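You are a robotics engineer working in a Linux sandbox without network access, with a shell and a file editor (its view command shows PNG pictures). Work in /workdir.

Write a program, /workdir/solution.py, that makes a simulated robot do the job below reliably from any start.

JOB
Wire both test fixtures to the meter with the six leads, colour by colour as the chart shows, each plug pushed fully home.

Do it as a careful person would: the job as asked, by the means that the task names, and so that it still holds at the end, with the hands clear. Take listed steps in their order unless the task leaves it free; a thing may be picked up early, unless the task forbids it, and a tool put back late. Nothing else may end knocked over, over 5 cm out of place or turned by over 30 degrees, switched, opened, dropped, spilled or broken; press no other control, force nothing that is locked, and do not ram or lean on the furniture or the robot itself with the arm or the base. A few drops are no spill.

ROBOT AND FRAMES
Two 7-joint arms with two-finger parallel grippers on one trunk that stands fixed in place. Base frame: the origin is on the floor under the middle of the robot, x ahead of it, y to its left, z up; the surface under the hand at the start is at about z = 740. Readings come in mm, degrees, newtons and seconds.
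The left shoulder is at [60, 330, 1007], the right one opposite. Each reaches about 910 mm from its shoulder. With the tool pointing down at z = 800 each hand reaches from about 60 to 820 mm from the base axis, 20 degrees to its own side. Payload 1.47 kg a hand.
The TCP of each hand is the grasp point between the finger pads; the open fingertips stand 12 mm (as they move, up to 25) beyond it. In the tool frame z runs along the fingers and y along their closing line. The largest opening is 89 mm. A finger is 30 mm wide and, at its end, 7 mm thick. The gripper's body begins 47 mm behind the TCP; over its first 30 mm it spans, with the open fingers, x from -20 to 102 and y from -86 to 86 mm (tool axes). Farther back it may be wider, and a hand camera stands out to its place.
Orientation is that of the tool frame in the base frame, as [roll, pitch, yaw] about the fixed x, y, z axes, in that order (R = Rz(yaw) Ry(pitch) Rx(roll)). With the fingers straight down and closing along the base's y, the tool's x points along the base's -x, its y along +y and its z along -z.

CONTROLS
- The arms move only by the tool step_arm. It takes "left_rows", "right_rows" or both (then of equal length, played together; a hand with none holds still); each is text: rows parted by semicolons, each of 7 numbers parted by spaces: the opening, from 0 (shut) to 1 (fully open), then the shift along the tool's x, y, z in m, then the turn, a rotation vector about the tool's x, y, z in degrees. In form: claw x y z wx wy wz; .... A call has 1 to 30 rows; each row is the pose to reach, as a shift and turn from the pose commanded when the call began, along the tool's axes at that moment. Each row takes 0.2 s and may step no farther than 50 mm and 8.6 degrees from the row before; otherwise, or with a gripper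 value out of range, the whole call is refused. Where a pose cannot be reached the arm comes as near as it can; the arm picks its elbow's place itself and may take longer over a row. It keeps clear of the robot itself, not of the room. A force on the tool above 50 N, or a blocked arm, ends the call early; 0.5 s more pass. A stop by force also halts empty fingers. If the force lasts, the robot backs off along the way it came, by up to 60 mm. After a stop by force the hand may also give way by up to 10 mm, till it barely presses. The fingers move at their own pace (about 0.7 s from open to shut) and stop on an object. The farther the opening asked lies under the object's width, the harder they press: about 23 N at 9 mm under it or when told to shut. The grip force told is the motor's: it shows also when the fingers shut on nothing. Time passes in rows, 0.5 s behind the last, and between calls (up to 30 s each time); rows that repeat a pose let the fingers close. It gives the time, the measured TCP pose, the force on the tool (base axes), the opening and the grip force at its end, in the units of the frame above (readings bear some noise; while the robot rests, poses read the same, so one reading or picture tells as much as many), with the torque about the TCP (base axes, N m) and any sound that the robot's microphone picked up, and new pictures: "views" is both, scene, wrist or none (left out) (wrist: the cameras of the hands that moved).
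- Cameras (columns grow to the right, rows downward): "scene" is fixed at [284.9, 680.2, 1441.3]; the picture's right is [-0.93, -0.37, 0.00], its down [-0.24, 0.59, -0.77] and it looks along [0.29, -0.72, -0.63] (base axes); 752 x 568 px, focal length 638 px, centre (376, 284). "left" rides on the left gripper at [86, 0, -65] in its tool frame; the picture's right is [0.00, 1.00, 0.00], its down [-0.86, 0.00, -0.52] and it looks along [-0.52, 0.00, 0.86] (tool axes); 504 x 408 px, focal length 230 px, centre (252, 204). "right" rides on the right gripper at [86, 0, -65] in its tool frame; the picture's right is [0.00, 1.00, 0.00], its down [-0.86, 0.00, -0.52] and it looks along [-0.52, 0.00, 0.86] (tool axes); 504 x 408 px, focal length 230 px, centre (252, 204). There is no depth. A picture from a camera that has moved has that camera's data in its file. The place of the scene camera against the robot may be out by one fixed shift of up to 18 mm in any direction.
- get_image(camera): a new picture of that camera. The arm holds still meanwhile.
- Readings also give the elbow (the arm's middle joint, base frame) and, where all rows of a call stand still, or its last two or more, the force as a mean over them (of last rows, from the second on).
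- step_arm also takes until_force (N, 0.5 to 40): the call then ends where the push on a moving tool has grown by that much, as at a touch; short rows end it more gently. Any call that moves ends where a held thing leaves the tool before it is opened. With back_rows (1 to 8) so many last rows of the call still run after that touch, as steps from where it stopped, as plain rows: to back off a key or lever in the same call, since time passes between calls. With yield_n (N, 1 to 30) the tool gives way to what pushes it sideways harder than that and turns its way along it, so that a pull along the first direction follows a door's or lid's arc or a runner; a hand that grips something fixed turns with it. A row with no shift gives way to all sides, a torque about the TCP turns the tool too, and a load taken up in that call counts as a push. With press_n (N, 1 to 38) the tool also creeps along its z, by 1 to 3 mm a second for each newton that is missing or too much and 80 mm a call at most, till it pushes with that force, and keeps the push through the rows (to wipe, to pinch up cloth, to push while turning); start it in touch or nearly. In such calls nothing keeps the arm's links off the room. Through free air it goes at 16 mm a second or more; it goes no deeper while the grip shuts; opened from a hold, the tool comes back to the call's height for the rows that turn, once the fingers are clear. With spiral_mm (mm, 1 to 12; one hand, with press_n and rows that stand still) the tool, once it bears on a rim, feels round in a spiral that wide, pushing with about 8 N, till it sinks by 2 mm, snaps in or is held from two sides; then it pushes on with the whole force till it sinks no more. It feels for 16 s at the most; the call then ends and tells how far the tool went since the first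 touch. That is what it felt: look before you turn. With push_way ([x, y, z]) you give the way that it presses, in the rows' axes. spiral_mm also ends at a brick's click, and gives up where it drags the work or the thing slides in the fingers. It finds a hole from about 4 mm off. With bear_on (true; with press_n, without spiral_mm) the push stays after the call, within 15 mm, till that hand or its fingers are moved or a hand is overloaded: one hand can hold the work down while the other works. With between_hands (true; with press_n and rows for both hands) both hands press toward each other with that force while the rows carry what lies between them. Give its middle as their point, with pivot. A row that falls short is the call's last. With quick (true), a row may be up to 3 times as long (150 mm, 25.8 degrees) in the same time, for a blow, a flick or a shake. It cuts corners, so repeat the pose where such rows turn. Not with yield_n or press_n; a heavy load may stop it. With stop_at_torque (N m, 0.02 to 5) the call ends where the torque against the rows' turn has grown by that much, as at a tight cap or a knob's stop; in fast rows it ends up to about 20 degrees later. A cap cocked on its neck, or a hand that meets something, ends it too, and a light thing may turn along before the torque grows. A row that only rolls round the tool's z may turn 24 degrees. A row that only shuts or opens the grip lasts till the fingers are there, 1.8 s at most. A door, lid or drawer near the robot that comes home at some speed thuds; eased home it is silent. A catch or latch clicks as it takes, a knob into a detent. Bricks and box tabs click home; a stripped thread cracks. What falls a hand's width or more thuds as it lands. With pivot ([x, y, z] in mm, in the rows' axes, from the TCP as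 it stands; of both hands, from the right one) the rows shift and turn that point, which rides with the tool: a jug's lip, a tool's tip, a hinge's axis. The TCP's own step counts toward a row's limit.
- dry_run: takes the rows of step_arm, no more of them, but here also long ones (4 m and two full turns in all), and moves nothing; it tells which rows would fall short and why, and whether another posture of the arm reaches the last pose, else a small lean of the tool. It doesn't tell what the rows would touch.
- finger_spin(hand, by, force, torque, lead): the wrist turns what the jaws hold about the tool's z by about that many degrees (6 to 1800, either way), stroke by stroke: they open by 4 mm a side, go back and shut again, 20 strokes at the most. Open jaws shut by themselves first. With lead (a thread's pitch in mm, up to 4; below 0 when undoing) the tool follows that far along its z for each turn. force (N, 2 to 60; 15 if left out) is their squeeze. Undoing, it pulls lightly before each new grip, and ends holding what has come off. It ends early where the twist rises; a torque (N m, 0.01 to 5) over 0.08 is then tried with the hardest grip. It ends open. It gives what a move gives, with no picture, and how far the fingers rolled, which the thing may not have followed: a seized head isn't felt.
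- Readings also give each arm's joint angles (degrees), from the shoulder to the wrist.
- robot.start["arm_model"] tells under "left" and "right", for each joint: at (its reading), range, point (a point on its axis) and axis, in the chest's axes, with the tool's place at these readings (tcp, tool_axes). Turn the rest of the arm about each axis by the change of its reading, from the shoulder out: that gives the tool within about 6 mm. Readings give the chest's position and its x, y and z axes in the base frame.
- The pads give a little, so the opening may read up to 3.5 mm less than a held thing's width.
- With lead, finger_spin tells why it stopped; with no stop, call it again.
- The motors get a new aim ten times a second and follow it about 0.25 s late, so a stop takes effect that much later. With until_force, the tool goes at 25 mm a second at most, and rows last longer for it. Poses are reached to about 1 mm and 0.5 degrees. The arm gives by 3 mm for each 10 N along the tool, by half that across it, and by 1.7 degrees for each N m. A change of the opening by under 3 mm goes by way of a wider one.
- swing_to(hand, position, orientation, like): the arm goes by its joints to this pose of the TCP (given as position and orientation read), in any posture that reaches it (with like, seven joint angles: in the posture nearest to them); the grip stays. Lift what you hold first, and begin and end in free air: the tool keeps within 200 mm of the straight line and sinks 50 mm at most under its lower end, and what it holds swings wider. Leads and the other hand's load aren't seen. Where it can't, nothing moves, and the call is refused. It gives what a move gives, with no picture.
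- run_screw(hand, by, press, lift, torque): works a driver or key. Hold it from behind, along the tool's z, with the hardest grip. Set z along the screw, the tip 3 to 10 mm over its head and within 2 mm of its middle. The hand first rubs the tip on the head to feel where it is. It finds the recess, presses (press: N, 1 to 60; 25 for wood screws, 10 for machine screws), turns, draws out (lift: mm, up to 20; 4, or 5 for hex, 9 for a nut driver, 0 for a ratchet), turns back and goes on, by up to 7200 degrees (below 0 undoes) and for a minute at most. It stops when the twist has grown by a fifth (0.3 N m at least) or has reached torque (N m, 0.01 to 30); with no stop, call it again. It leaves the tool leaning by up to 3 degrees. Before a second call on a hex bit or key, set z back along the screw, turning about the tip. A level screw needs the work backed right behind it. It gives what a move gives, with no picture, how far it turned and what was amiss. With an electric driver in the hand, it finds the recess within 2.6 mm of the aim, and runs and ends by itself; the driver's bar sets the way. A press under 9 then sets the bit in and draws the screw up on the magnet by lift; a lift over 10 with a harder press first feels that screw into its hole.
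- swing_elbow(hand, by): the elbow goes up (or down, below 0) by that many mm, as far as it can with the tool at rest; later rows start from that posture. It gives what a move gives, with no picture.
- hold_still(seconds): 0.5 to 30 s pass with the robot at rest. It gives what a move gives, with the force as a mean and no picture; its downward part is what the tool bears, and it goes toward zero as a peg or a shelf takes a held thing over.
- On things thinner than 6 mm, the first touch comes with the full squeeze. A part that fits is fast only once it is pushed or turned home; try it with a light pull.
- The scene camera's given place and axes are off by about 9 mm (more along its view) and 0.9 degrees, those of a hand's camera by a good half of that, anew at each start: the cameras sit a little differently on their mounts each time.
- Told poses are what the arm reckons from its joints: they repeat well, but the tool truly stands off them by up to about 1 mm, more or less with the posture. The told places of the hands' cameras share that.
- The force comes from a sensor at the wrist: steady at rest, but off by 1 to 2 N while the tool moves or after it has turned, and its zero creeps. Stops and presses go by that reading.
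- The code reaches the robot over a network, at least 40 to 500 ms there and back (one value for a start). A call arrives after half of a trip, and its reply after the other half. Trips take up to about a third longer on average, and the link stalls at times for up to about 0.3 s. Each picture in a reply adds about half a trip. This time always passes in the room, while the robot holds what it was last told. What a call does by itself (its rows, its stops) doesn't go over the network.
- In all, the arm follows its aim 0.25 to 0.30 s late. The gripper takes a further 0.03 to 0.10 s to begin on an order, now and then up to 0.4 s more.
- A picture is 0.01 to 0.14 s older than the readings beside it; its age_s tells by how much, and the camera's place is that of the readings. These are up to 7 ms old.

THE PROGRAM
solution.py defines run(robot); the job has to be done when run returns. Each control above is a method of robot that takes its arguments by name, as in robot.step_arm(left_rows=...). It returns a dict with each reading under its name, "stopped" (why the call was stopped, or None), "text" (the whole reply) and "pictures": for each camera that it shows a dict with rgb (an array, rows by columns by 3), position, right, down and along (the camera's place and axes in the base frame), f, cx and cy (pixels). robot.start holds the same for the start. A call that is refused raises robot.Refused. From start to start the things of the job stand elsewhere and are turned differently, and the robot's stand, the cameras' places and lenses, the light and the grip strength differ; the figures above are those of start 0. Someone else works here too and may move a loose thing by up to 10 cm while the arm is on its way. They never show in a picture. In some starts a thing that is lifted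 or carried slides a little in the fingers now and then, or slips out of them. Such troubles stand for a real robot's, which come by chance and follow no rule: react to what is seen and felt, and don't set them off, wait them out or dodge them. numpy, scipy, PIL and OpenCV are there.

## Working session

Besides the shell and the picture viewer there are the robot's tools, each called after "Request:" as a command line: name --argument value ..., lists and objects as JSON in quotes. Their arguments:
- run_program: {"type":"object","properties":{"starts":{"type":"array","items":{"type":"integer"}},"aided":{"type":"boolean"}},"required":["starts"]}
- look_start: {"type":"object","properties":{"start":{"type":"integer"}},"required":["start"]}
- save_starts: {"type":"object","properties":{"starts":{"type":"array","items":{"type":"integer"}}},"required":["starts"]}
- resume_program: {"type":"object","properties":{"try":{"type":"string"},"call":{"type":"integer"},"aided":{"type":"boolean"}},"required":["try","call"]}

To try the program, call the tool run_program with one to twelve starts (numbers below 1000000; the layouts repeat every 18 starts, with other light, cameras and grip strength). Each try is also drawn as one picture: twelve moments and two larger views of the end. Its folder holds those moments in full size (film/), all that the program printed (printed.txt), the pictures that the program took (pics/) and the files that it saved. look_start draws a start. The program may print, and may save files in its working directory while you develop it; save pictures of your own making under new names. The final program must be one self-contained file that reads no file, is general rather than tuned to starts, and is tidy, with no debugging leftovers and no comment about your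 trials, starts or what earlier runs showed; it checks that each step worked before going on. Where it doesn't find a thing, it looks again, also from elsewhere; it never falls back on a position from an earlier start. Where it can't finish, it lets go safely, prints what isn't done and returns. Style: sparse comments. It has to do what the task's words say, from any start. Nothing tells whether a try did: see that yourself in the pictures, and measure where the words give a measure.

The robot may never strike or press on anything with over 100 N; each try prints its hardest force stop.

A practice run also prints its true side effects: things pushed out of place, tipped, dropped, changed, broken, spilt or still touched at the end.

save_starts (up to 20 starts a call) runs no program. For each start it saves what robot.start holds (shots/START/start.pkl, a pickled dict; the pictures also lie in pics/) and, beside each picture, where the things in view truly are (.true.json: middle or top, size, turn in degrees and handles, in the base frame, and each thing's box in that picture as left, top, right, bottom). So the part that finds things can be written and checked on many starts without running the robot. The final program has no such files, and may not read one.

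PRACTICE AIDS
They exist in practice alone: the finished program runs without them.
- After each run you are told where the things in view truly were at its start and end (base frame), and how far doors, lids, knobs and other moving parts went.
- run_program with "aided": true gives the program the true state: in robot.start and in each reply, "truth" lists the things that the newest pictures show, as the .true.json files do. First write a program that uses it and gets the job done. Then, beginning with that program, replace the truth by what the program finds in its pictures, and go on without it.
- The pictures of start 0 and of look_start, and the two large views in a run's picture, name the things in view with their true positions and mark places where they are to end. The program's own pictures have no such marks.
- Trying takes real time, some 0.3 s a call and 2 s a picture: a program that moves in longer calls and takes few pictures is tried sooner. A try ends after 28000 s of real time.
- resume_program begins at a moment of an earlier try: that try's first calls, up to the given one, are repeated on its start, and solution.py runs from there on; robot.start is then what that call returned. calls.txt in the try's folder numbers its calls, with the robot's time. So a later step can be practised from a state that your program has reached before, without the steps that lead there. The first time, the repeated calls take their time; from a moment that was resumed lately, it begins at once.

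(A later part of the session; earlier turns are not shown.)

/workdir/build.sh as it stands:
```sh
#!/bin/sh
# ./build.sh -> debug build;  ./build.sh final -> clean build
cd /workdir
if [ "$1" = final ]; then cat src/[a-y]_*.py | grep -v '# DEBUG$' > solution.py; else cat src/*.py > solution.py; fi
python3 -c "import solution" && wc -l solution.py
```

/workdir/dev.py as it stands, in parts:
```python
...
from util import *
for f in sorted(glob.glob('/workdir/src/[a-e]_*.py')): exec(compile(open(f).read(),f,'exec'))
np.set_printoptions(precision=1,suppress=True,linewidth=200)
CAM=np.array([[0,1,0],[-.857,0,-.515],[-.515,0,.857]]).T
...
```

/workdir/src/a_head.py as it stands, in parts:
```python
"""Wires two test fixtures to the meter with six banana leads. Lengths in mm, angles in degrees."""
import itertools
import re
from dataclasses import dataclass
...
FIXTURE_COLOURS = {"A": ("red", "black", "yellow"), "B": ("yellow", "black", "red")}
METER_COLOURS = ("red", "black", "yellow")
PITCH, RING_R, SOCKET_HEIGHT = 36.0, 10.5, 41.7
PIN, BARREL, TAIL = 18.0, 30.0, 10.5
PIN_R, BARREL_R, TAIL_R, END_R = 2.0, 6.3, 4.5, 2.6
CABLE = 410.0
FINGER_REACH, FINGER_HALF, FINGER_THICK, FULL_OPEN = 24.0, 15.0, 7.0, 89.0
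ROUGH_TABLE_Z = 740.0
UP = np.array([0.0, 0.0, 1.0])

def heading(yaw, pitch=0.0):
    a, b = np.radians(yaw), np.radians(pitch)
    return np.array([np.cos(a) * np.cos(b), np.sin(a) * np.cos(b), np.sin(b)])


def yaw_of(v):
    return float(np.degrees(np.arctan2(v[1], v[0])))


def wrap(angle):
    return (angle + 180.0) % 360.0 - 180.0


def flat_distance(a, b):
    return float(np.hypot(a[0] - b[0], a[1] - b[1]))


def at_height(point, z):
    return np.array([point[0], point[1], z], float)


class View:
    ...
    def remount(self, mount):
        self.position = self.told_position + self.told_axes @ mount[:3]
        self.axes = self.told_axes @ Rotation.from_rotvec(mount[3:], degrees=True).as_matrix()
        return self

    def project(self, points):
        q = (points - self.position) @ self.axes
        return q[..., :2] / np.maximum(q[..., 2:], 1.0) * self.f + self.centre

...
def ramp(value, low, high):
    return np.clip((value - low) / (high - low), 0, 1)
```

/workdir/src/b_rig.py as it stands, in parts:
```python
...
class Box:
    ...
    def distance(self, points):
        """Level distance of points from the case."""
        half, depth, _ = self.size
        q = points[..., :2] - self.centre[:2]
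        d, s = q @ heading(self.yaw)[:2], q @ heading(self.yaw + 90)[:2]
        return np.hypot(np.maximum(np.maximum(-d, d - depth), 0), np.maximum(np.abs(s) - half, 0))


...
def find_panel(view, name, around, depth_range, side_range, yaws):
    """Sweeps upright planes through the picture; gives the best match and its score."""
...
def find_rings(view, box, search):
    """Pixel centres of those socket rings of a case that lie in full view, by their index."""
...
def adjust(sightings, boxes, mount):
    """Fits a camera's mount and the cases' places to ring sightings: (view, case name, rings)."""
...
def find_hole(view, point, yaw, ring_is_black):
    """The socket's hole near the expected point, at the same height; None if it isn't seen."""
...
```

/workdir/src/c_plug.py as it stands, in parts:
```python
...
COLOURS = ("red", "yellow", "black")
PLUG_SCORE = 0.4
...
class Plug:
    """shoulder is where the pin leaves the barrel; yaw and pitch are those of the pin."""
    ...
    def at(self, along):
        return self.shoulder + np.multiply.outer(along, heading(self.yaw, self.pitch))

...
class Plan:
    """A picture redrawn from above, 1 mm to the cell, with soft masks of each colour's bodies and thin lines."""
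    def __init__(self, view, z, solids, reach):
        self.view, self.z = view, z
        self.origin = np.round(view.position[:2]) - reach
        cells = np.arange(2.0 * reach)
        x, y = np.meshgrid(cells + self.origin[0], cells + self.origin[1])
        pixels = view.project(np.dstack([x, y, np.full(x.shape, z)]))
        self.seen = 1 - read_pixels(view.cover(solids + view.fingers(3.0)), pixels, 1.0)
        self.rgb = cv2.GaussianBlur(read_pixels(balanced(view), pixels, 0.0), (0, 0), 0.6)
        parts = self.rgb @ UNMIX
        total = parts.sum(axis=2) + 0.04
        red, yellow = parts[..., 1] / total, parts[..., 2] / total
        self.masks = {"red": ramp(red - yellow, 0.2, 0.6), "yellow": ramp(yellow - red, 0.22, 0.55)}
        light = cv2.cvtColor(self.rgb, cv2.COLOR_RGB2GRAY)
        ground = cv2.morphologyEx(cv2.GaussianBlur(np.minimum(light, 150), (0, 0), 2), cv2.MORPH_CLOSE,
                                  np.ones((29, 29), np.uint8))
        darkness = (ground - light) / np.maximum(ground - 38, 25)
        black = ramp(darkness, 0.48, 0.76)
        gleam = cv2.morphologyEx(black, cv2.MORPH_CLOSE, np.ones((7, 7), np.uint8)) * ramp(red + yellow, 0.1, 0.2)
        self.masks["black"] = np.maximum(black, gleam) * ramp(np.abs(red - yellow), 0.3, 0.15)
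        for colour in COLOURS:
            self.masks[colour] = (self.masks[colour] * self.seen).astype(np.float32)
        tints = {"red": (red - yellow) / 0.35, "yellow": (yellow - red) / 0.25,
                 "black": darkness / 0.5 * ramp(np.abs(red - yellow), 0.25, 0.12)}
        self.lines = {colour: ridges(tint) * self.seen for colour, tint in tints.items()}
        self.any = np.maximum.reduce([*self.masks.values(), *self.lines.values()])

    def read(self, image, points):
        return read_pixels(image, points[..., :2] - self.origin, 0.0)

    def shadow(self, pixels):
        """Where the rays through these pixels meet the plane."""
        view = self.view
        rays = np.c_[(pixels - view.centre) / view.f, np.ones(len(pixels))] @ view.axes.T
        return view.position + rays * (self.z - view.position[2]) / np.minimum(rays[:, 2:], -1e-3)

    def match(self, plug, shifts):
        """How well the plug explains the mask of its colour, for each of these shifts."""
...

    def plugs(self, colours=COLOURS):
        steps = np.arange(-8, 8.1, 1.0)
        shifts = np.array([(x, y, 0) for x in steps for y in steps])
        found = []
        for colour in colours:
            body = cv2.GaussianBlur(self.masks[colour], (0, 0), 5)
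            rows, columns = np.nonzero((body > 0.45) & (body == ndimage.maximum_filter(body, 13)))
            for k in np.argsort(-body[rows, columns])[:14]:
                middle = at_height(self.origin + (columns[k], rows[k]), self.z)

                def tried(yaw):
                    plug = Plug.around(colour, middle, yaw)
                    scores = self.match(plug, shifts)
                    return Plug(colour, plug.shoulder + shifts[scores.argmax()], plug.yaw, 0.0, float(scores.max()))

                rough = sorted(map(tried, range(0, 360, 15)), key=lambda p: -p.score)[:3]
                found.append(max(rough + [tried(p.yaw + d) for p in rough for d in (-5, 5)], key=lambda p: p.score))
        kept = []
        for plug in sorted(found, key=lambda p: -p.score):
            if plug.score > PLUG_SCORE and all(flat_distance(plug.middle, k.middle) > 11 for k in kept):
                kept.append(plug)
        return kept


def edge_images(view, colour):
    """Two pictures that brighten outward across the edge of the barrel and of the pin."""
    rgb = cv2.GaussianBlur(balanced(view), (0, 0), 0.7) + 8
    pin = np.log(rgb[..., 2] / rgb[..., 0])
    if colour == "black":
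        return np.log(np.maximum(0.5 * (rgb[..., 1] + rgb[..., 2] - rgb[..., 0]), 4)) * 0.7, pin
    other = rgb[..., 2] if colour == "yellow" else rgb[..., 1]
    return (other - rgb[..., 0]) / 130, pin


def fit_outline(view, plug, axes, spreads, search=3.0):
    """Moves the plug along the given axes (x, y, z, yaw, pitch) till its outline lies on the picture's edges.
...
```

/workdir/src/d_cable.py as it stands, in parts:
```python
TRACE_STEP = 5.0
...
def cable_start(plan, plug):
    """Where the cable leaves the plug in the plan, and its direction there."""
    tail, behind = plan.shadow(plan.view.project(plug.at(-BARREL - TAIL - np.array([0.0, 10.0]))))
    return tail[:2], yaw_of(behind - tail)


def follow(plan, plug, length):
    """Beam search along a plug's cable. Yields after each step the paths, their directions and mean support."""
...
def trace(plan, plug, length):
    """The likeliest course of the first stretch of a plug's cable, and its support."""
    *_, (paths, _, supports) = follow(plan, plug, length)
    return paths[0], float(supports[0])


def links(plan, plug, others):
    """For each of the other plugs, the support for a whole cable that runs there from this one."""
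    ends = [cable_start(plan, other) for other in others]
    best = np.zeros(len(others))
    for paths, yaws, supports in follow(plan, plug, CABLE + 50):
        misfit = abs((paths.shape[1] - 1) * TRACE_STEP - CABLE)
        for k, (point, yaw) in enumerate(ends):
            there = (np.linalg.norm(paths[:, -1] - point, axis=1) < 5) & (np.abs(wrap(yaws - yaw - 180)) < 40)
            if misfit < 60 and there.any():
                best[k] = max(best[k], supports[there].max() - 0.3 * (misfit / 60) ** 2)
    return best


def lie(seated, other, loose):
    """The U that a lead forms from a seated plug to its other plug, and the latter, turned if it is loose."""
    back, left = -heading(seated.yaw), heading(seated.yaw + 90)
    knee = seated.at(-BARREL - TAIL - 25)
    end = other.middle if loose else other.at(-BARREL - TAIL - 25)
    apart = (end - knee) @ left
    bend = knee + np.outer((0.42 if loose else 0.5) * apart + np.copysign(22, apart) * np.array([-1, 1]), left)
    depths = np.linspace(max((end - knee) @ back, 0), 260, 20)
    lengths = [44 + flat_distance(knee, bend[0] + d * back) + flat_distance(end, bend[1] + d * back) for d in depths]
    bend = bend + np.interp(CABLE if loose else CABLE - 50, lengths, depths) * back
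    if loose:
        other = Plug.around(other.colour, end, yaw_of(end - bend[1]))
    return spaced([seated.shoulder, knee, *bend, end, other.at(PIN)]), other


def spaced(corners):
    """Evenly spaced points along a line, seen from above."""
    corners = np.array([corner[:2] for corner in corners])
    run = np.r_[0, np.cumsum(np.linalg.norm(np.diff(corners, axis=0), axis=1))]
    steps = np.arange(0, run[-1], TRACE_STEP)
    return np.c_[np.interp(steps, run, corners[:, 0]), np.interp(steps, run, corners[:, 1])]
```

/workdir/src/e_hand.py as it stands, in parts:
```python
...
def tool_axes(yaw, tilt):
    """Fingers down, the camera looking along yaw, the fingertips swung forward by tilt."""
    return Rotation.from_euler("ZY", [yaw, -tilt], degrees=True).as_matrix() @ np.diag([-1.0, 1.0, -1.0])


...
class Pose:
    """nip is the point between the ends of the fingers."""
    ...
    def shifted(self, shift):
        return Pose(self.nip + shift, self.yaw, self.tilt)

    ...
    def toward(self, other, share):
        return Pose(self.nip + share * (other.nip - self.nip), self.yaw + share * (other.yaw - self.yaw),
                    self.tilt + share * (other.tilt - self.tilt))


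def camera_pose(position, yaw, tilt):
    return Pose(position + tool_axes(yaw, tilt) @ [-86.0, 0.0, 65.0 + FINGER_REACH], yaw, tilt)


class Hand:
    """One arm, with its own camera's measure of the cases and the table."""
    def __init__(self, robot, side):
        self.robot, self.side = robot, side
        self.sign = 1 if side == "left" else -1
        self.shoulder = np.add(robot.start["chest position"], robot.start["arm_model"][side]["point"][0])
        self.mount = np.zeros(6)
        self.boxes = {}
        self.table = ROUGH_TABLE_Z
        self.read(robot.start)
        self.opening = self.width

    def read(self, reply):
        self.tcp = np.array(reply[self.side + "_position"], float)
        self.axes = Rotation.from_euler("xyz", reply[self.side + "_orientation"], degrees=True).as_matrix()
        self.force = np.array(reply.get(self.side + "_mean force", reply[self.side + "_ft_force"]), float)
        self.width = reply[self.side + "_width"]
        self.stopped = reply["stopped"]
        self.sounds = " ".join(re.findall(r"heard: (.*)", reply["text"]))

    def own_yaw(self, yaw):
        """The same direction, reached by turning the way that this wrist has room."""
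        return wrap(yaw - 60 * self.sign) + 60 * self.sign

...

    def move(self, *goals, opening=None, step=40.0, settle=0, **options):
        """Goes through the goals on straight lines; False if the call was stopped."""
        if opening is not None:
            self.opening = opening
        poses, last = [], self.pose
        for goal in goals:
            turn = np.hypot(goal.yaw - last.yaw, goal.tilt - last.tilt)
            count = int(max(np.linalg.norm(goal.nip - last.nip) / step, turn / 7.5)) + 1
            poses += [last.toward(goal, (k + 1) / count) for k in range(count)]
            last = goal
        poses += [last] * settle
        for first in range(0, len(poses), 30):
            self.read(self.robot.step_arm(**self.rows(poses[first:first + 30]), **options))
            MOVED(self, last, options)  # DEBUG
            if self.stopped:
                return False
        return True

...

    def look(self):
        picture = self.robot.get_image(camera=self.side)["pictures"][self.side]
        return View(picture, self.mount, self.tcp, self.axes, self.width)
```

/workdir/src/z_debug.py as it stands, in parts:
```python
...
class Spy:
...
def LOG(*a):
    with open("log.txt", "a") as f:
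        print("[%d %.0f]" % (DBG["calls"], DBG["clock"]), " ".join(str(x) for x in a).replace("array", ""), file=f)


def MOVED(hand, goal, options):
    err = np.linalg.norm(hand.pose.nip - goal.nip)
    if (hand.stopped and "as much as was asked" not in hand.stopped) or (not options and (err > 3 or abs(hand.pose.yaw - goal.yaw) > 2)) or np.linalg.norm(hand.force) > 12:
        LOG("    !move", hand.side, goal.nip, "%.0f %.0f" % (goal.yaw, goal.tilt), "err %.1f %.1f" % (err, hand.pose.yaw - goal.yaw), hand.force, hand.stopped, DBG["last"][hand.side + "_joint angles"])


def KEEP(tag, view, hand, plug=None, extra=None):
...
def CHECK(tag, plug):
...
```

```bash
cd /workdir && python3 - <<'E'
p='src/a_head.py';s=open(p).read()
s=s.replace("CABLE = 410.0","CABLE = 420.0").replace("import itertools\n","import functools\nimport itertools\n")
s=s.replace('''def heading(yaw''','''class Setback(Exception):
    """A step did not work out."""


def heading(yaw''',1)
open(p,'w').write(s)

p='src/c_plug.py';s=open(p).read()
s=s.replace("""        self.any = np.maximum.reduce([*self.masks.values(), *self.lines.values()])
""","""        self.any = np.maximum.reduce([*self.masks.values(), self.lines["red"], self.lines["yellow"]])
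""")
open(p,'w').write(s)

p='src/d_cable.py';s=open(p).read()
a=s.index("def links(");b=s.index("def lie(")
s=s[:a]+'''def links(plan, seated, others):
    """For each of the other plugs, the support for a whole cable that runs there from the seated one."""
    ends = [cable_start(plan, other) for other in others]
    length = CABLE + (cable_start(plan, seated)[0] - seated.at(-BARREL - TAIL)[:2]) @ heading(seated.yaw)[:2]
    best = np.zeros(len(others))
    for paths, yaws, supports in follow(plan, seated, length + 50):
        misfit = abs((paths.shape[1] - 1) * TRACE_STEP - length)
        for k, (point, yaw) in enumerate(ends):
            there = (np.linalg.norm(paths[:, -1] - point, axis=1) < 5) & (np.abs(wrap(yaws - yaw - 180)) < 40)
            if misfit < 80 and there.any():
                best[k] = max(best[k], supports[there].max() - 0.3 * (misfit / 70) ** 2)
    return best


def course(plan, plug):
    """A plug and its half of the lead, as a line."""
    return spaced([plug.at(PIN), plug.at(-BARREL), *trace(plan, plug, CABLE / 2)[0]])


class Room:
    """Tells how far a place is from everything but the given plug and the start of its cable."""

    def __init__(self, plan, plug, length):
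        self.plan = plan
        self.cable = trace(plan, plug, length)[0]
        taken = (plan.any > 0.5).astype(np.uint8)
        for solid in plug.solids(3.0)[:3]:
            corners = plan.shadow(plan.view.project(solid))[:, :2] - plan.origin
            cv2.fillConvexPoly(taken, cv2.convexHull(np.round(corners).astype(np.int32)), 0)
        cv2.polylines(taken, [np.round(self.cable - plan.origin).astype(np.int32)], False, 0, 9)
        _, labels, stats, _ = cv2.connectedComponentsWithStats(taken)
        taken[stats[labels, cv2.CC_STAT_AREA] < 25] = 0
        self.distance = cv2.distanceTransform(1 - taken, cv2.DIST_L2, 3)

    def around(self, point, yaw, opening, ahead=FINGER_HALF):
        """The gap beside fingers that stand here; below zero, something lies under or between them."""
        half = opening / 2 + FINGER_THICK
        spine = point + np.outer(np.linspace(half - FINGER_HALF - 5, ahead - half + 5, 8), heading(yaw))
        return float(self.plan.read(self.distance, spine).min()) - half


'''+s[b:]
open(p,'w').write(s)

p='src/e_hand.py';s=open(p).read()
a=s.index("    def move(");b=s.index("    def look(")
s=s[:a]+'''    def can_take(self, pose):
        """Whether the pose lies within the arm's stretch and the wrist's twist."""
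        wrist = pose.tcp - WRIST_TO_TCP * pose.axes[:, 2] - self.shoulder
        return 200 < np.linalg.norm(wrist) < 700 and -40 < self.sign * (pose.yaw - yaw_of(wrist)) < 220

    def send(self, goals, step, settle, **options):
        poses, last = [], self.pose
        for goal in goals:
            turn = np.hypot(goal.yaw - last.yaw, goal.tilt - last.tilt)
            count = int(max(np.linalg.norm(goal.nip - last.nip) / step, turn / 7.5)) + 1
            poses += [last.toward(goal, (k + 1) / count) for k in range(count)]
            last = goal
        poses += [last] * settle
        for first in range(0, len(poses), 30):
            self.read(self.robot.step_arm(**self.rows(poses[first:first + 30]), **options))
            MOVED(self, poses[first:first + 30][-1], options)  # DEBUG
            if self.stopped:
                break

    def move(self, *goals, opening=None, step=40.0, settle=0):
        """Goes through the goals on straight lines."""
        if opening is not None:
            self.opening = opening
        self.send(goals, step, settle)
        if self.stopped:
            raise Setback(self.stopped)
        if np.linalg.norm(self.pose.nip - goals[-1].nip) > 6 or abs(wrap(self.pose.yaw - goals[-1].yaw)) > 4:
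            raise Setback("the arm fell short")

    def feel(self, *goals, force, step=3.0):
        """Goes slowly till it meets that force; tells whether it did."""
        self.send(goals, step, 0, until_force=force)
        return bool(self.stopped)

    def set_opening(self, opening):
        self.opening = opening
        row = f"{min(opening / FULL_OPEN, 1.0):.4f} 0 0 0 0 0 0"
        self.read(self.robot.step_arm(**{self.side + "_rows": row}))

    @property
    def holds_plug(self):
        return self.opening == 0 and 11.0 < self.width < 14.4

'''+s[b:]
s=s.replace('''        self.sounds = " ".join(re.findall(r"heard: (.*)", reply["text"]))
''','''        self.sounds += " ".join(re.findall(r"heard: (.*)", reply["text"]))
''').replace('''        self.read(robot.start)
''','''        self.sounds = ""
        self.read(robot.start)
''').replace('''arms

''','''arms

WRIST_TO_TCP = 247.0


''',1)
open(p,'w').write(s)
E
cat > src/f_bench.py <<'E'


# ---------------------------------------------------------------- the bench and the order of work

NIP_BEHIND_SHOULDER = 18.5
PLUG_OPENING, CABLE_OPENING = 20.0, 12.0
HAND_HULL = np.array([(x, y, z) for z, half, front, back in ((24, 18, -15, 15), (-10, 30, -15, 15), (-47, 75, -20, 102))
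                      for x in np.linspace(front, back, 4) for y in np.linspace(-half, half, 7)])


@dataclass(eq=False)
class Socket:
    side: str
    box: str
    index: int
    colour: str
    filled: bool = False

    def __str__(self):
        place = f"meter {self.side}" if self.box == "meter" else f"fixture {self.side}{self.index + 1}"
        return f"{self.colour} plug at {place}"


def grip_pose(hand, plug, tilt):
    nip = plug.at(-NIP_BEHIND_SHOULDER) + (FINGER_HALF * np.sin(np.radians(tilt)) - BARREL_R) * UP
    return Pose(nip, hand.own_yaw(plug.yaw), tilt)


def room_for(room, plug):
    return room.around(plug.at(-NIP_BEHIND_SHOULDER), plug.yaw, PLUG_OPENING, NIP_BEHIND_SHOULDER + 10)


class Bench:
    """The cases, their sockets, and what the hands can do among them."""

    def __init__(self, hands):
        self.hands = hands
        self.boxes = {}
        self.sockets = []
        for first, side in ((0, "A"), (3, "B")):
            self.sockets += [Socket(side, side, k, colour) for k, colour in enumerate(FIXTURE_COLOURS[side])]
            self.sockets += [Socket(side, "meter", first + k, colour) for k, colour in enumerate(METER_COLOURS)]

    def pair(self, side, colour):
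        return [s for s in self.sockets if (s.side, s.colour) == (side, colour)]

    def open_colours(self, side):
        return [colour for colour in COLOURS if not all(s.filled for s in self.pair(side, colour))]

    def seat(self, socket, hand=None):
        """A plug that is home in this socket, as the given hand measures it."""
        hand = hand or self.hands[socket.side]
        box = hand.boxes.get(socket.box, self.boxes[socket.box])
        return Plug(socket.colour, at_height(box.sockets()[socket.index], hand.table + SOCKET_HEIGHT), box.yaw)

    def seated(self):
        return [self.seat(socket) for socket in self.sockets if socket.filled]

    def plan(self, hand, reach):
        solids = [box.corners(4) for box in self.boxes.values()]
        solids += [solid for plug in self.seated() for solid in plug.solids(2.5)[1:3]]
        return Plan(hand.look(), hand.table + BARREL_R, solids, reach)

    def clearance(self, points):
        return min([float(np.min(box.distance(points))) for box in self.boxes.values()], default=0.0)

    def admits(self, hand, pose):
        """Whether the hand can stand on the table in this pose, clear of the cases and of plugs that are home."""
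        if not hand.can_take(pose):
            return False
        hull = pose.tcp + HAND_HULL @ pose.axes.T
        low = hull[HAND_HULL[:, 2] > -20, None, :2]
        return self.clearance(hull) > 5 and all(
            np.linalg.norm(low - plug.at(np.linspace(0, -BARREL - TAIL, 6))[:, :2], axis=2).min() > BARREL_R + 2
            for plug in self.seated())

    def way(self, plug, socket):
        """The hand and its pose for taking the plug straight to the socket, or None."""
        own = self.hands[socket.side]
        for hand, tilt in sorted(itertools.product(self.hands.values(), (6, 10, 14, 18)),
                                 key=lambda option: option[1] + 9 * (option[0] is not own)):
            pose = grip_pose(hand, plug, tilt)
            if hand.can_take(grip_pose(hand, self.seat(socket), tilt)) and self.admits(hand, pose):
                return hand, pose
        return None

    def holds(self, hand, plug, cable):
        """The poses and openings in which the hand can take hold of a lead, from its plug backward."""
        line = spaced([plug.at(-NIP_BEHIND_SHOULDER + 2 * TRACE_STEP), *cable])
        for k in range(2, len(line) - 2):
            along = yaw_of(line[k - 2] - line[k + 2])
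            on_plug = k * TRACE_STEP < 50
            poses = (Pose(at_height(line[k], hand.table + FINGER_HALF * np.sin(np.radians(tilt))),
                          hand.own_yaw(along + turn), tilt)
                     for turn in ((0, 180) if on_plug else (0, 20, -20, 180)) for tilt in (2, 8, 14))
            pose = next((pose for pose in poses if self.admits(hand, pose)), None)
            if pose:
                yield pose, PLUG_OPENING if on_plug else CABLE_OPENING

    def free_spot(self, room, plug, socket, hand, hold):
        """Where the hand must bring its hold for the plug to lie free and within reach."""
        meter = self.boxes["meter"]
        anchors = [self.seat(s).shoulder for s in self.pair(socket.side, socket.colour) if s.filled]
        spots = [at_height(meter.centre - d * heading(meter.yaw) + s * heading(meter.yaw + 90), plug.middle[2])
                 for d in range(50, 270, 8) for s in range(-420, 421, 8)]
        spots = [p for p in spots if flat_distance(p, plug.middle) > 20 and all(flat_distance(p, a) < 340 for a in anchors)]
        spots.sort(key=lambda p: flat_distance(p, plug.middle) + max((p - plug.middle) @ heading(plug.yaw), 0))
        pivot = plug.at(-CABLE / 2)
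        for margin, spot in itertools.product((10, 3), spots):
            turn = np.clip(wrap(yaw_of(spot - pivot) - plug.yaw), -60, 60)
            if room_for(room, Plug.around(plug.colour, spot, plug.yaw + turn)) < margin:
                continue
            goal = Pose(spot + Rotation.from_euler("z", turn, degrees=True).apply(hold.nip - plug.middle),
                        hold.yaw + turn, hold.tilt)
            if self.admits(hand, goal) and all(self.way(Plug.around(plug.colour, spot, plug.yaw + turn + spring), socket)
                                               for spring in (-8, 8)):
                return goal
        raise Setback("no free spot for the plug")


@dataclass(eq=False)
class Stage:
    """How a lead lies, and the moves open to it: (plug, socket, next stage, cost)."""
    line: np.ndarray
    moves: list


def crowding(plug, line):
    gap = np.linalg.norm(plug.at(np.array([-22.0, -12.0, 0.0]))[:, None, :2] - line, axis=2).min()
    return 0.7 * ramp(gap, 26, 17) + 0.3 * ramp(gap, 50, 20)


def first_stage(bench, side, plan, plugs):
    """The ways to finish one lead, from its loose plugs."""
    sockets = bench.pair(side, plugs[0].colour)
    empty = [s for s in sockets if not s.filled]
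    ends = plugs + [bench.seat(s) for s in sockets if s.filled]
    halves = [course(plan, end) for end in ends]

    def effort(plug, socket):
        way = bench.way(plug, socket)
        return abs(plug.yaw) / 300 + (0.15 * (way[0] is not bench.hands[side]) if way else 1.3)

    done = Stage(lie(*map(bench.seat, sockets), False)[0], [])
    moves = []
    for (k, plug), socket in itertools.product(enumerate(plugs), empty):
        cost, after = effort(plug, socket) + sum(crowding(plug, h) for h in halves if h is not halves[k]), done
        if len(plugs) == 2:
            mate, last = plugs[1 - k], empty[1 - empty.index(socket)]
            seat = bench.seat(socket)
            line, turned_mate = lie(seat, mate, True)
            crossed = (plug.middle - mate.middle) @ (seat.shoulder - bench.seat(last).shoulder) < 0
            cost += 0.6 * crossed + ramp(flat_distance(seat.middle, mate.middle), 260, 380)
            after = Stage(line, [(turned_mate, last, done,
                                  effort(turned_mate, last) + crowding(turned_mate, line[:len(line) // 2]))])
        moves.append((plug, socket, after, cost))
    return Stage(np.concatenate(halves), moves)


def best_move(stages, penalty):
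    """The first move of the order in which the fewest plugs get covered by leads before their turn."""
    def options(state):
        for k, stage in enumerate(state):
            others = state[:k] + state[k + 1:]
            for plug, socket, after, cost in stage.moves:
                cost += sum(crowding(plug, other.line) + 0.04 * (len(other.moves) == 1) for other in others)
                yield cost + rest(state[:k] + (after,) + state[k + 1:]), plug, socket

    @functools.lru_cache(maxsize=None)
    def rest(state):
        return min((option[0] for option in options(state)), default=0.0)

    LOG("  plan", " ".join("%s%.0f>%s%d:%.2f" % (p.colour[0], p.middle[1], s.box[0], s.index, c) for c, p, s in sorted(options(tuple(stages)), key=lambda o: o[0])[:4]))  # DEBUG
    return min(options(tuple(stages)), key=lambda option: option[0] + penalty(option[1]))[1:]
E
rm src/f_job.py
cat > src/g_job.py <<'E'


# ---------------------------------------------------------------- the job

HOVER_HEIGHT, CARRY_HEIGHT, OVER_CASES = 55.0, 60.0, 150.0
STANDOFF = 14.0
# Camera places for finding the leads: before the meter, toward the side in work, over the table.
VIEWPOINTS = ((245, 185, 320), (230, 60, 290), (230, 310, 290), (300, 150, 340), (150, 330, 320), (245, -90, 320))


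@dataclass
class Held:
    """A plug in the fingers: its shoulder in the tool frame, and the tool's tilt at which it lies level."""
    colour: str
    shoulder: np.ndarray
    tilt: float

    @staticmethod
    def of(plug, hand):
        return Held(plug.colour, (plug.shoulder - hand.tcp) @ hand.axes, hand.pose.tilt - plug.pitch)

    def plug(self, hand):
        return Plug(self.colour, hand.tcp + hand.axes @ self.shoulder, hand.pose.yaw, hand.pose.tilt - self.tilt)

    def pose(self, tip, yaw):
        axes = tool_axes(yaw, self.tilt)
        return Pose(tip - PIN * heading(yaw) + axes @ (FINGER_REACH * UP - self.shoulder), yaw, self.tilt)


def own_axes(plug):
    """Forward, sideways, up and pitch, as fit_outline takes them."""
    return np.array([[*heading(plug.yaw), 0, 0], [*heading(plug.yaw + 90), 0, 0], [0, 0, 1, 0, 0], [0, 0, 0, 0, 1]])


class Job:
    def __init__(self, robot):
        self.failures = (Setback, robot.Refused)
        self.hands = {"A": Hand(robot, "left"), "B": Hand(robot, "right")}
        self.bench = Bench(self.hands)
        self.active = None
        self.taken_from = None
        self.mates = {}
        self.missed = []

    def travel(self, hand, goal, opening=None):
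        start = hand.pose
        near = self.bench.clearance(np.linspace(start.nip, goal.nip, 20))
        z = hand.table + (OVER_CASES if near < 100 else CARRY_HEIGHT + 10)
        if start.nip[2] < hand.table + HOVER_HEIGHT - 10:
            hand.move(start.at_height(hand.table + CARRY_HEIGHT), step=20)
        via = [pose.at_height(z) for pose in (hand.pose, goal) if pose.nip[2] < z - 2]
        hand.move(*via, goal, opening=opening, step=45, settle=1)

    def park(self, hand):
        self.travel(hand, Pose(np.array([330.0, hand.sign * 400.0, hand.table + 290]), hand.sign * 30.0, 0.0))

    def use(self, hand):
        if self.active is not hand:
            for other in self.hands.values():
                if other is not hand:
                    self.park(other)
        self.active = hand

    def survey(self, name):
        hand = self.hands[name]
        self.use(hand)
        z = ROUGH_TABLE_Z + SOCKET_HEIGHT
        known = self.bench.boxes
        middle = known["meter"].centre[1] if known else -60.0
        self.travel(hand, camera_pose(np.array([280.0, middle + hand.sign * 130, z + 180]), 0.0, 30.0), FULL_OPEN)
        view = hand.look()
        meter, score = find_panel(view, "meter", np.array([650, middle, z]), 150, 220, np.arange(-12, 13, 4))
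        ahead, left = heading(meter.yaw), heading(meter.yaw + 90)
        known.setdefault("meter", meter)
        self.travel(hand, camera_pose(meter.centre + hand.sign * 190 * left - 250 * ahead + 120 * UP, meter.yaw, 32.0))
        views = [view, hand.look()]
        fixture, fscore = find_panel(views[1], name, meter.centre + hand.sign * 275 * left, 70, 70, meter.yaw + np.arange(-36, 37, 6))
        LOG("panels %.2f %.2f" % (score, fscore))  # DEBUG
        boxes = {"meter": meter, name: fixture}
        known[name] = fixture

        def fit(search):
            sightings = [(v, n, find_rings(v.remount(hand.mount), b, search)) for v in views for n, b in boxes.items()]
            hand.mount, fitted, miss = adjust([s for s in sightings if s[2]], boxes, hand.mount)
            boxes.update(fitted)
            LOG("  fit", [len(s[2]) for s in sightings], hand.mount, [np.r_[b.centre, b.yaw] for b in boxes.values()], "%.2f" % miss)  # DEBUG

        fit(12)
        half = boxes["meter"].centre + hand.sign * 2 * PITCH * left
        for target, yaw, tilt in ((half, meter.yaw - hand.sign * 25, 25), (half, meter.yaw + hand.sign * 10, 6),
                                  (boxes[name].centre, boxes[name].yaw + hand.sign * 30, 25),
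                                  (boxes[name].centre, boxes[name].yaw, 6)):
            back, high = (190, 110) if tilt > 10 else (150, 145)
            hand.move(camera_pose(target - back * heading(yaw) + high * UP, yaw, tilt), settle=1)
            views.append(hand.look())
        fit(7)
        hand.boxes = boxes
        hand.table = boxes["meter"].centre[2] - SOCKET_HEIGHT
        known.update(boxes)
        for k, v in enumerate(views): KEEP("survey%d" % k, v, hand)  # DEBUG

    def overview(self, side, before, aside, height):
        hand, meter = self.hands[side], self.bench.boxes["meter"]
        self.use(hand)
        position = at_height(meter.centre - before * heading(meter.yaw) + hand.sign * aside * heading(meter.yaw + 90),
                             hand.table + height)
        yaw = hand.sign * max(0.0, hand.sign * yaw_of(position + [86, 0, 0] - hand.shoulder) - 15)
        pose = camera_pose(position, yaw, -8.0)
        for _ in range(30):
            if not hand.can_take(pose):
                pose = pose.toward(Pose(at_height(hand.shoulder + [400, 0, 0], pose.nip[2]), 0.0, 0.0), 0.04)
        self.travel(hand, pose, FULL_OPEN)
        plan = self.bench.plan(hand, 380)
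        KEEP("over", plan.view, hand, extra=[(p.colour, p.shoulder, p.yaw) for p in self.bench.seated()])  # DEBUG
        return plan

    def loose_ends(self, side, colour, plan):
        """The loose plugs of the lead that belongs to this side, as far as the plan shows them."""
        plugs = [p for p in plan.plugs([colour]) if p.score + trace(plan, p, 100)[1] > 1.3]
        LOG("  seen", " ".join("%s(%.0f,%.0f,%.0f|%.2f)" % (p.colour[0], *p.middle[:2], p.yaw, p.score) for p in plugs))  # DEBUG
        filled = [s for s in self.bench.pair(side, colour) if s.filled]
        if not filled or not plugs:
            count = sum(not s.filled for s in self.bench.sockets if s.colour == colour)
            return sorted(plugs[:count], key=lambda p: -self.hands[side].sign * p.middle[1])[:2]
        support = links(plan, self.bench.seat(filled[0]), plugs)
        LOG("  links", np.round(support * 100))  # DEBUG
        if (side, colour) in self.mates:
            support += [0.15 * ramp(flat_distance(p.middle, self.mates[side, colour].middle), 60, 20) for p in plugs]
        if sum(not s.filled for s in self.bench.sockets if s.colour == colour) == 1:
            support += [p.score for p in plugs]
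        return [plugs[support.argmax()]] if support.max() > 0.68 else []

    def find_leads(self, side):
        """For each colour still to be wired here, the plan that shows its lead best and the loose plugs."""
        wanted = {c: sum(not s.filled for s in self.bench.pair(side, c)) for c in self.bench.open_colours(side)}
        found = {}
        for viewpoint in VIEWPOINTS:
            plan = self.overview(side, *viewpoint)
            for colour in list(wanted):
                plugs = self.loose_ends(side, colour, plan)
                if plugs:
                    found[colour] = plan, plugs
                if len(plugs) == wanted[colour]:
                    del wanted[colour]
            if not wanted:
                break
        return found

    def close_in(self, hand, pose, plug):
        """Hovers over the pose and finds the plug anew."""
        self.use(hand)
        self.travel(hand, pose.at_height(hand.table + HOVER_HEIGHT), PLUG_OPENING)
        plan = self.bench.plan(hand, 190)
        near = plan.plugs([plug.colour], plug.middle)
        KEEP("hover", plan.view, hand, near[0] if near else plug, [(p.colour, p.shoulder, p.yaw) for p in self.bench.seated()])  # DEBUG
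        if not near:
            raise Setback("the plug is no longer there")
        plug = fit_outline(plan.view, near[0], np.eye(5)[[0, 1, 3]], [3, 3, 8], 2.0)
        CHECK("hover", plug)  # DEBUG
        return plug, Room(plan, plug, 100)

    def grasp(self, hand, pose, opening):
        """Sets the fingers down on the table and shuts them; tells how far over the table they were stopped."""
        hand.move(pose.shifted(50 * UP), pose.shifted(17 * UP), opening=opening, step=17)
        if not hand.feel(pose.shifted(-5 * UP), force=4):
            raise Setback("the table was not felt")
        height = hand.pose.nip[2] - pose.nip[2]
        if height > 5.5:
            raise Setback("the fingers came down on something")
        hand.move(hand.pose.shifted(0.8 * UP))
        self.taken_from = hand.pose
        hand.set_opening(0)
        LOG("    touch at %.1f width %.1f" % (height, hand.width))  # DEBUG
        return height

    def pick(self, hand, plug, pose):
        self.grasp(hand, pose, PLUG_OPENING)
        if not hand.holds_plug:
            raise Setback("the fingers did not close on the plug alone")
        view = hand.look()
        side = heading(hand.pose.yaw + 90)
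        plug = Plug(plug.colour, plug.shoulder - (plug.shoulder - hand.pose.nip) @ side * side, hand.pose.yaw)
        plug = fit_outline(view, plug, own_axes(plug)[:2], [2, 2], 2.5)
        KEEP("grip", view, hand, plug)  # DEBUG
        CHECK("grip", plug)  # DEBUG
        return Held.of(plug, hand)

    def carry(self, hand, goal):
        """Takes the held plug to the goal, low over the table and along the front of the cases."""
        z = hand.table + CARRY_HEIGHT
        back = -heading(self.bench.boxes["meter"].yaw)

        def in_front(pose):
            while self.bench.clearance(np.linspace(pose.nip, pose.nip - 200 * back, 2)[:1]) < 75:
                pose = pose.shifted(5 * back)
            return pose

        start, end = hand.pose.at_height(z), goal.at_height(z)
        lane = [in_front(start.toward(end, share)) for share in (0.0, 0.25, 0.5, 0.75, 1.0)]
        hand.move(start, *lane, end, goal, step=22, settle=1)

    def set_down(self, hand, pose):
        hand.feel(pose.shifted(0.5 * UP), force=4, step=5)
        hand.set_opening(hand.width + 8)
        self.taken_from = None
        hand.move(hand.pose.at_height(hand.table + HOVER_HEIGHT), step=20)

    def shift(self, hand, plug, socket, room, wide_room):
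        """Draws a plug that can't be taken as it lies to a better place."""
        holds = list(self.bench.holds(hand, plug, room.cable))
        if not holds:
            raise Setback("the lead is out of reach")
        gaps = [min(room.around(pose.nip, pose.yaw, opening), 4.0) - abs(pose.yaw - hand.pose.yaw) / 30
                - flat_distance(pose.nip, plug.middle) / 30 for pose, opening in holds]
        hold, opening = holds[int(np.argmax(gaps))]
        goal = self.bench.free_spot(wide_room, plug, socket, hand, hold)
        LOG("    shift: hold %.0f behind, room %.1f, by" % (flat_distance(hold.nip, plug.shoulder), room.around(hold.nip, hold.yaw, opening)), goal.nip - hold.nip, "yaw %.0f turn %.0f" % (hold.yaw, goal.yaw - hold.yaw))  # DEBUG
        self.grasp(hand, hold, opening)
        KEEP("hold", hand.look(), hand)  # DEBUG
        lift = (22 if room_for(room, plug) > 0 else 4) * UP
        hand.move(hold.shifted(lift), step=11)
        hand.feel(goal.shifted(lift), force=5, step=5)
        KEEP("drawn", hand.look(), hand)  # DEBUG
        self.set_down(hand, hand.pose.at_height(self.taken_from.nip[2]))

    def sight(self, hand, held, socket, hole, touched):
        """One look along the plug: where it now sits in the fingers, and where the hole is."""
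        if not hand.holds_plug:
            raise Setback("the plug slipped out")
        view, plug = hand.look(), held.plug(hand)
        KEEP("near", view, hand, plug, (hole, socket.box, socket.index))  # DEBUG
        CHECK("carried", plug)  # DEBUG
        axes = own_axes(plug)
        seen = fit_outline(view, plug, axes[:2], [3, 1], 2.5)
        slide = (seen.shoulder - plug.shoulder) @ axes[:2, :3].T
        LOG("    slide", slide, "score %.2f width %.1f" % (seen.score, hand.width))  # DEBUG
        if touched:
            seen = fit_outline(view, plug, axes, [0.5, 1, 2, 6], 3.0)
        elif abs(slide[0]) > 1.2:
            seen = fit_outline(view, plug, axes, [2, 1, 1.5, 5], 4.0)
        else:
            seen = Plug(plug.colour, plug.shoulder + slide[1] * axes[1, :3], plug.yaw, plug.pitch, seen.score)
        CHECK("sighted", seen)  # DEBUG
        found = find_hole(view, hole, self.bench.seat(socket, hand).yaw, socket.box == "meter" and held.colour == "black")
        return Held.of(seen, hand), hole if found is None else found

    def insert(self, hand, held, socket):
        seat = self.bench.seat(socket, hand)
        hole, yaw, ahead = seat.shoulder, seat.yaw, heading(seat.yaw)
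        self.carry(hand, held.pose(hole - STANDOFF * ahead, yaw))
        for attempt, rise in enumerate((0.0, 0.0, 1.6, -1.6)):
            held, hole = self.sight(hand, held, socket, hole, attempt > 0)
            if not 2 < held.tilt < 28:
                break
            aim = hole + rise * UP
            hand.sounds = ""
            hand.move(held.pose(aim - 7 * ahead, yaw), step=4)
            hand.feel(held.pose(aim - 6 * ahead, yaw), held.pose(aim + 10 * ahead, yaw), force=5.5, step=2.5)
            plug = held.plug(hand)
            depth = (plug.at(PIN) - hole) @ ahead
            LOG("    probe", plug.at(PIN) - hole, hand.force, "tilt %.0f" % held.tilt, hole - seat.shoulder)  # DEBUG
            if depth > 6 and hand.holds_plug:
                return self.push_home(hand, socket, held)
            ray = plug.at(PIN) - hand.tcp - hand.axes @ [86.0, 0.0, -65.0]
            plug.shoulder = plug.shoulder + ray * (np.clip(depth, -0.3, 2.5) - depth) / (ray @ ahead)
            held = Held.of(plug, hand)
            hand.move(hand.pose.shifted(-(STANDOFF + 1) * ahead), step=6, settle=1)
        raise Setback("the pin did not find the hole")

    def push_home(self, hand, socket, held):
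        seat = self.bench.seat(socket, hand)
        ahead = heading(seat.yaw)
        hand.feel(hand.pose.shifted(22 * ahead), force=16)
        LOG("    push", held.plug(hand).at(PIN) - seat.shoulder, hand.force, hand.sounds)  # DEBUG
        if "snap" not in hand.sounds or (held.plug(hand).shoulder - seat.shoulder) @ ahead < -0.7:
            hand.feel(hand.pose.shifted(15 * ahead), force=24)
            LOG("    !push again", held.plug(hand).at(PIN) - seat.shoulder, hand.force, hand.sounds)  # DEBUG
        if "snap" not in hand.sounds:
            raise Setback("the plug did not snap in")
        CHECK("home", held.plug(hand))  # DEBUG
        socket.filled, self.taken_from = True, None
        hand.set_opening(PLUG_OPENING)
        hand.move(hand.pose.shifted(24 * UP), hand.pose.shifted(60 * UP - 25 * ahead), step=22)

    def connect(self, plan, plug, socket):
        """Takes a loose plug to its socket, or first to where it can be taken."""
        LOG("==", socket, plug.middle, plug.yaw)  # DEBUG
        wide_room = Room(plan, plug, 130)
        way = self.bench.way(plug, socket)
        if way:
            hand, pose = way
        else:
            holds = [(h, pose) for h in self.hands.values() for pose, _ in self.bench.holds(h, plug, wide_room.cable)]
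            if not holds:
                raise Setback("the lead is out of reach")
            hand, pose = min(holds, key=lambda hold: flat_distance(hold[1].nip, plug.middle) + abs(hold[1].yaw))
            pose = Pose(plug.middle, pose.yaw, max(pose.tilt, 8))
        plug, room = self.close_in(hand, pose, plug)
        pose = grip_pose(hand, plug, pose.tilt)
        LOG("    %s tilt %d room %.1f" % (hand.side, pose.tilt, room_for(room, plug)))  # DEBUG
        if way and self.bench.admits(hand, pose) and room_for(room, plug) > 0:
            self.insert(hand, self.pick(hand, plug, pose), socket)
        else:
            self.shift(hand, plug, socket, room, wide_room)

    def let_go(self):
        """Lays what the hand still holds back where it was taken from, and lifts the hand."""
        hand = self.active
        try:
            if self.taken_from and hand.holds_plug and hand.pose.nip[2] > hand.table + 15:
                hand.move(hand.pose.shifted(-25 * heading(hand.pose.yaw)), step=8)
                self.carry(hand, self.taken_from.shifted(15 * UP))
                self.set_down(hand, self.taken_from)
        except self.failures:
            pass
        if hand.opening == 0:
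            hand.set_opening(max(hand.width + 6, PLUG_OPENING))
        self.taken_from = None

    def wire(self, side):
        for _ in range(16):
            if not self.bench.open_colours(side):
                return
            plug = None
            try:
                leads = self.find_leads(side)
                if not leads:
                    return
                plug, socket = best_move([first_stage(self.bench, side, *lead) for lead in leads.values()],
                                         lambda p: 0.5 * sum(flat_distance(p.middle, m) < 15 for m in self.missed))
                plan, plugs = leads[plug.colour]
                self.mates.update({(side, p.colour): p for p in plugs if p is not plug})
                self.connect(plan, plug, socket)
            except self.failures as failure:
                LOG("    !SETBACK", failure)  # DEBUG
                KEEP("fail", self.active.look(), self.active)  # DEBUG
                self.missed += [plug.middle] if plug else []
                self.let_go()

    def inspect(self, side):
        hand = self.hands[side]
        self.use(hand)
        for name in ("meter", side):
            sockets = [s for s in self.bench.sockets if (s.side, s.box) == (side, name)]
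            seat = self.bench.seat(sockets[1])
            for yaw, back, high, tilt in ((0, 125, 150, 0), (hand.sign * 30, 150, 130, 10)):
                self.travel(hand, camera_pose(seat.shoulder - back * heading(seat.yaw + yaw) + high * UP, seat.yaw + yaw, tilt), FULL_OPEN)
                KEEP("check", hand.look(), hand, extra=[(p.colour, p.shoulder, p.yaw) for p in map(self.bench.seat, sockets)])  # DEBUG

    def run(self):
        self.survey("A")
        self.survey("B")
        for side in "BA":
            self.wire(side)
        for side in "AB":
            self.inspect(side)
            self.overview(side, *VIEWPOINTS[0])  # DEBUG
        self.park(self.active)
        print("not done:", [str(s) for s in self.bench.sockets if not s.filled])


def run(robot):
    robot = Spy(robot)  # DEBUG
    Job(robot).run()
E
python3 - <<'E'
p='/workdir/src/c_plug.py';s=open(p).read()
a=s.index("    def plugs(");b=s.index("def edge_images")
s=s[:a]+'''    def plugs(self, colour, near=None):
        """The loose plugs of one colour, the best match first."""
        steps = np.arange(-8, 8.1, 1.0)
        shifts = np.array([(x, y, 0) for x in steps for y in steps])

        def tried(middle, yaw):
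            plug = Plug.around(colour, middle, yaw)
            scores = self.match(plug, shifts)
            return Plug(colour, plug.shoulder + shifts[scores.argmax()], plug.yaw, 0.0, float(scores.max()))

        body = cv2.GaussianBlur(self.masks[colour], (0, 0), 5)
        rows, columns = np.nonzero((body > 0.42) & (body == ndimage.maximum_filter(body, 13)))
        spots = [at_height(self.origin + (columns[k], rows[k]), self.z) for k in np.argsort(-body[rows, columns])]
        found = []
        for spot in [s for s in spots if near is None or flat_distance(s, near) < 28][:16]:
            rough = sorted((tried(spot, yaw) for yaw in range(0, 360, 15)), key=lambda p: -p.score)[:3]
            found.append(max(rough + [tried(spot, p.yaw + d) for p in rough for d in (-5, 5)], key=lambda p: p.score))
        kept = []
        for plug in sorted(found, key=lambda p: -p.score):
            if plug.score > PLUG_SCORE and all(flat_distance(plug.middle, k.middle) > 11 for k in kept):
                kept.append(plug)
        return kept


'''+s[b:]
open(p,'w').write(s)
p='/workdir/src/g_job.py';s=open(p).read()
s=s.replace("plan.plugs([colour])","plan.plugs(colour)").replace("plan.plugs([plug.colour], plug.middle)","plan.plugs(plug.colour, plug.middle)")
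s=s.replace("self.bench.clearance(np.linspace(pose.nip, pose.nip - 200 * back, 2)[:1]) < 75","self.bench.clearance(pose.nip) < 75")
open(p,'w').write(s)
p='/workdir/dev.py';s=open(p).read()
s=s.replace("[a-e]_*.py","[a-g]_*.py").replace("np.set_printoptions","LOG=print\nnp.set_printoptions",1)
open(p,'w').write(s)
E
cat > t11.py <<'E'
from dev import *
class R: pass
r=R();r.start=start(9);r.Refused=KeyError
J=Job(r)
for side,n in (('A','033'),('B','135')):
    v=kept(f'runs/007_start9/v{n}_over.pkl');h=J.hands[side];h.boxes=v.boxes;h.table=v.d['table'];J.bench.boxes.update(v.boxes);h.look=lambda v=v:v
for side in 'AB':
    t=time.time();h=J.hands[side]
    P=J.bench.plan(h,380)
    L={c:(P,J.loose_ends(side,c,P)) for c in COLOURS};t1=time.time()
    p,s=best_move([first_stage(J.bench,side,*l) for l in L.values()],lambda p:0);t2=time.time()
    print(p,s,t1-t,t2-t1)
    for c in COLOURS:
      for p in L[c][1]:
        t=time.time();room=Room(P,p,130);H=list(J.bench.holds(h,p,room.cable));s=J.bench.pair(side,c)[0]
        print(c,round(room_for(room,p)),len(H),J.bench.free_spot(room,p,s,h,H[5][0]).nip-H[5][0].nip,time.time()-t)
E
python3 t11.py
```

```text
  seen r(484,272,-15|0.93) r(507,331,-10|0.91)
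  seen y(534,-139,-10|0.92) y(545,-76,-10|0.90) y(483,141,-35|0.89) y(515,196,-30|0.83)
  seen b(544,28,0|0.97) b(543,-36,0|0.95)
  plan y196>A2:0.79 r272>m0:1.12 b28>m1:1.20 r272>A0:1.25
Plug(colour='yellow', shoulder=array([528. , 188.5, 747.1]), yaw=-30.0, pitch=0.0, score=0.8268405199050903) yellow plug at fixture A3 1.5188415050506592 0.2740449905395508
red 39 29 [-12.5  14.1   0. ] 0.17176365852355957
red 32 29 [-7.5 17.2  0. ] 0.16896462440490723
yellow 40 29 [-17.   14.4   0. ] 0.1624767780303955
yellow 41 29 [ -9.6 -14.8   0. ] 0.17425847053527832
black 37 29 [-19.3   5.1   0. ] 0.16545319557189941
black 13 29 [-20.7  -1.6   0. ] 0.17263388633728027
  seen r(559,-324,5|0.84) r(556,-261,-5|0.81)
  seen y(545,-75,-10|0.79) y(534,-138,-10|0.79) y(556,35,5|0.56) y(428,58,160|0.44)
  seen b(444,-361,-15|0.94) b(463,-318,-25|0.85) b(547,33,-20|0.71) b(524,43,20|0.63)
  plan y-138>B0:1.65 r-324>B2:1.73 y-75>m5:1.83 r-261>m3:1.89
Plug(colour='yellow', shoulder=array([ 548.8, -140.6,  746.8]), yaw=-10.0, pitch=0.0, score=0.7894626259803772) yellow plug at fixture B1 2.4703400135040283 0.2833981513977051
red 37 29 [ -6.7 -16.2   0. ] 0.18405508995056152
red 36 29 [ -9.1 -15.    0. ] 0.18016386032104492
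yellow 39 29 [-6.6 17.1  0. ] 0.17396068572998047
yellow 39 29 [-15.7  11.3   0. ] 0.16924548149108887
black 10 29 [-20.   -0.7   0. ] 0.17014312744140625
black -6 29 [ 1.7 22.3  0. ] 0.1764516830444336
```

```bash
cd /workdir && ./build.sh
```

```text
1277 solution.py
```

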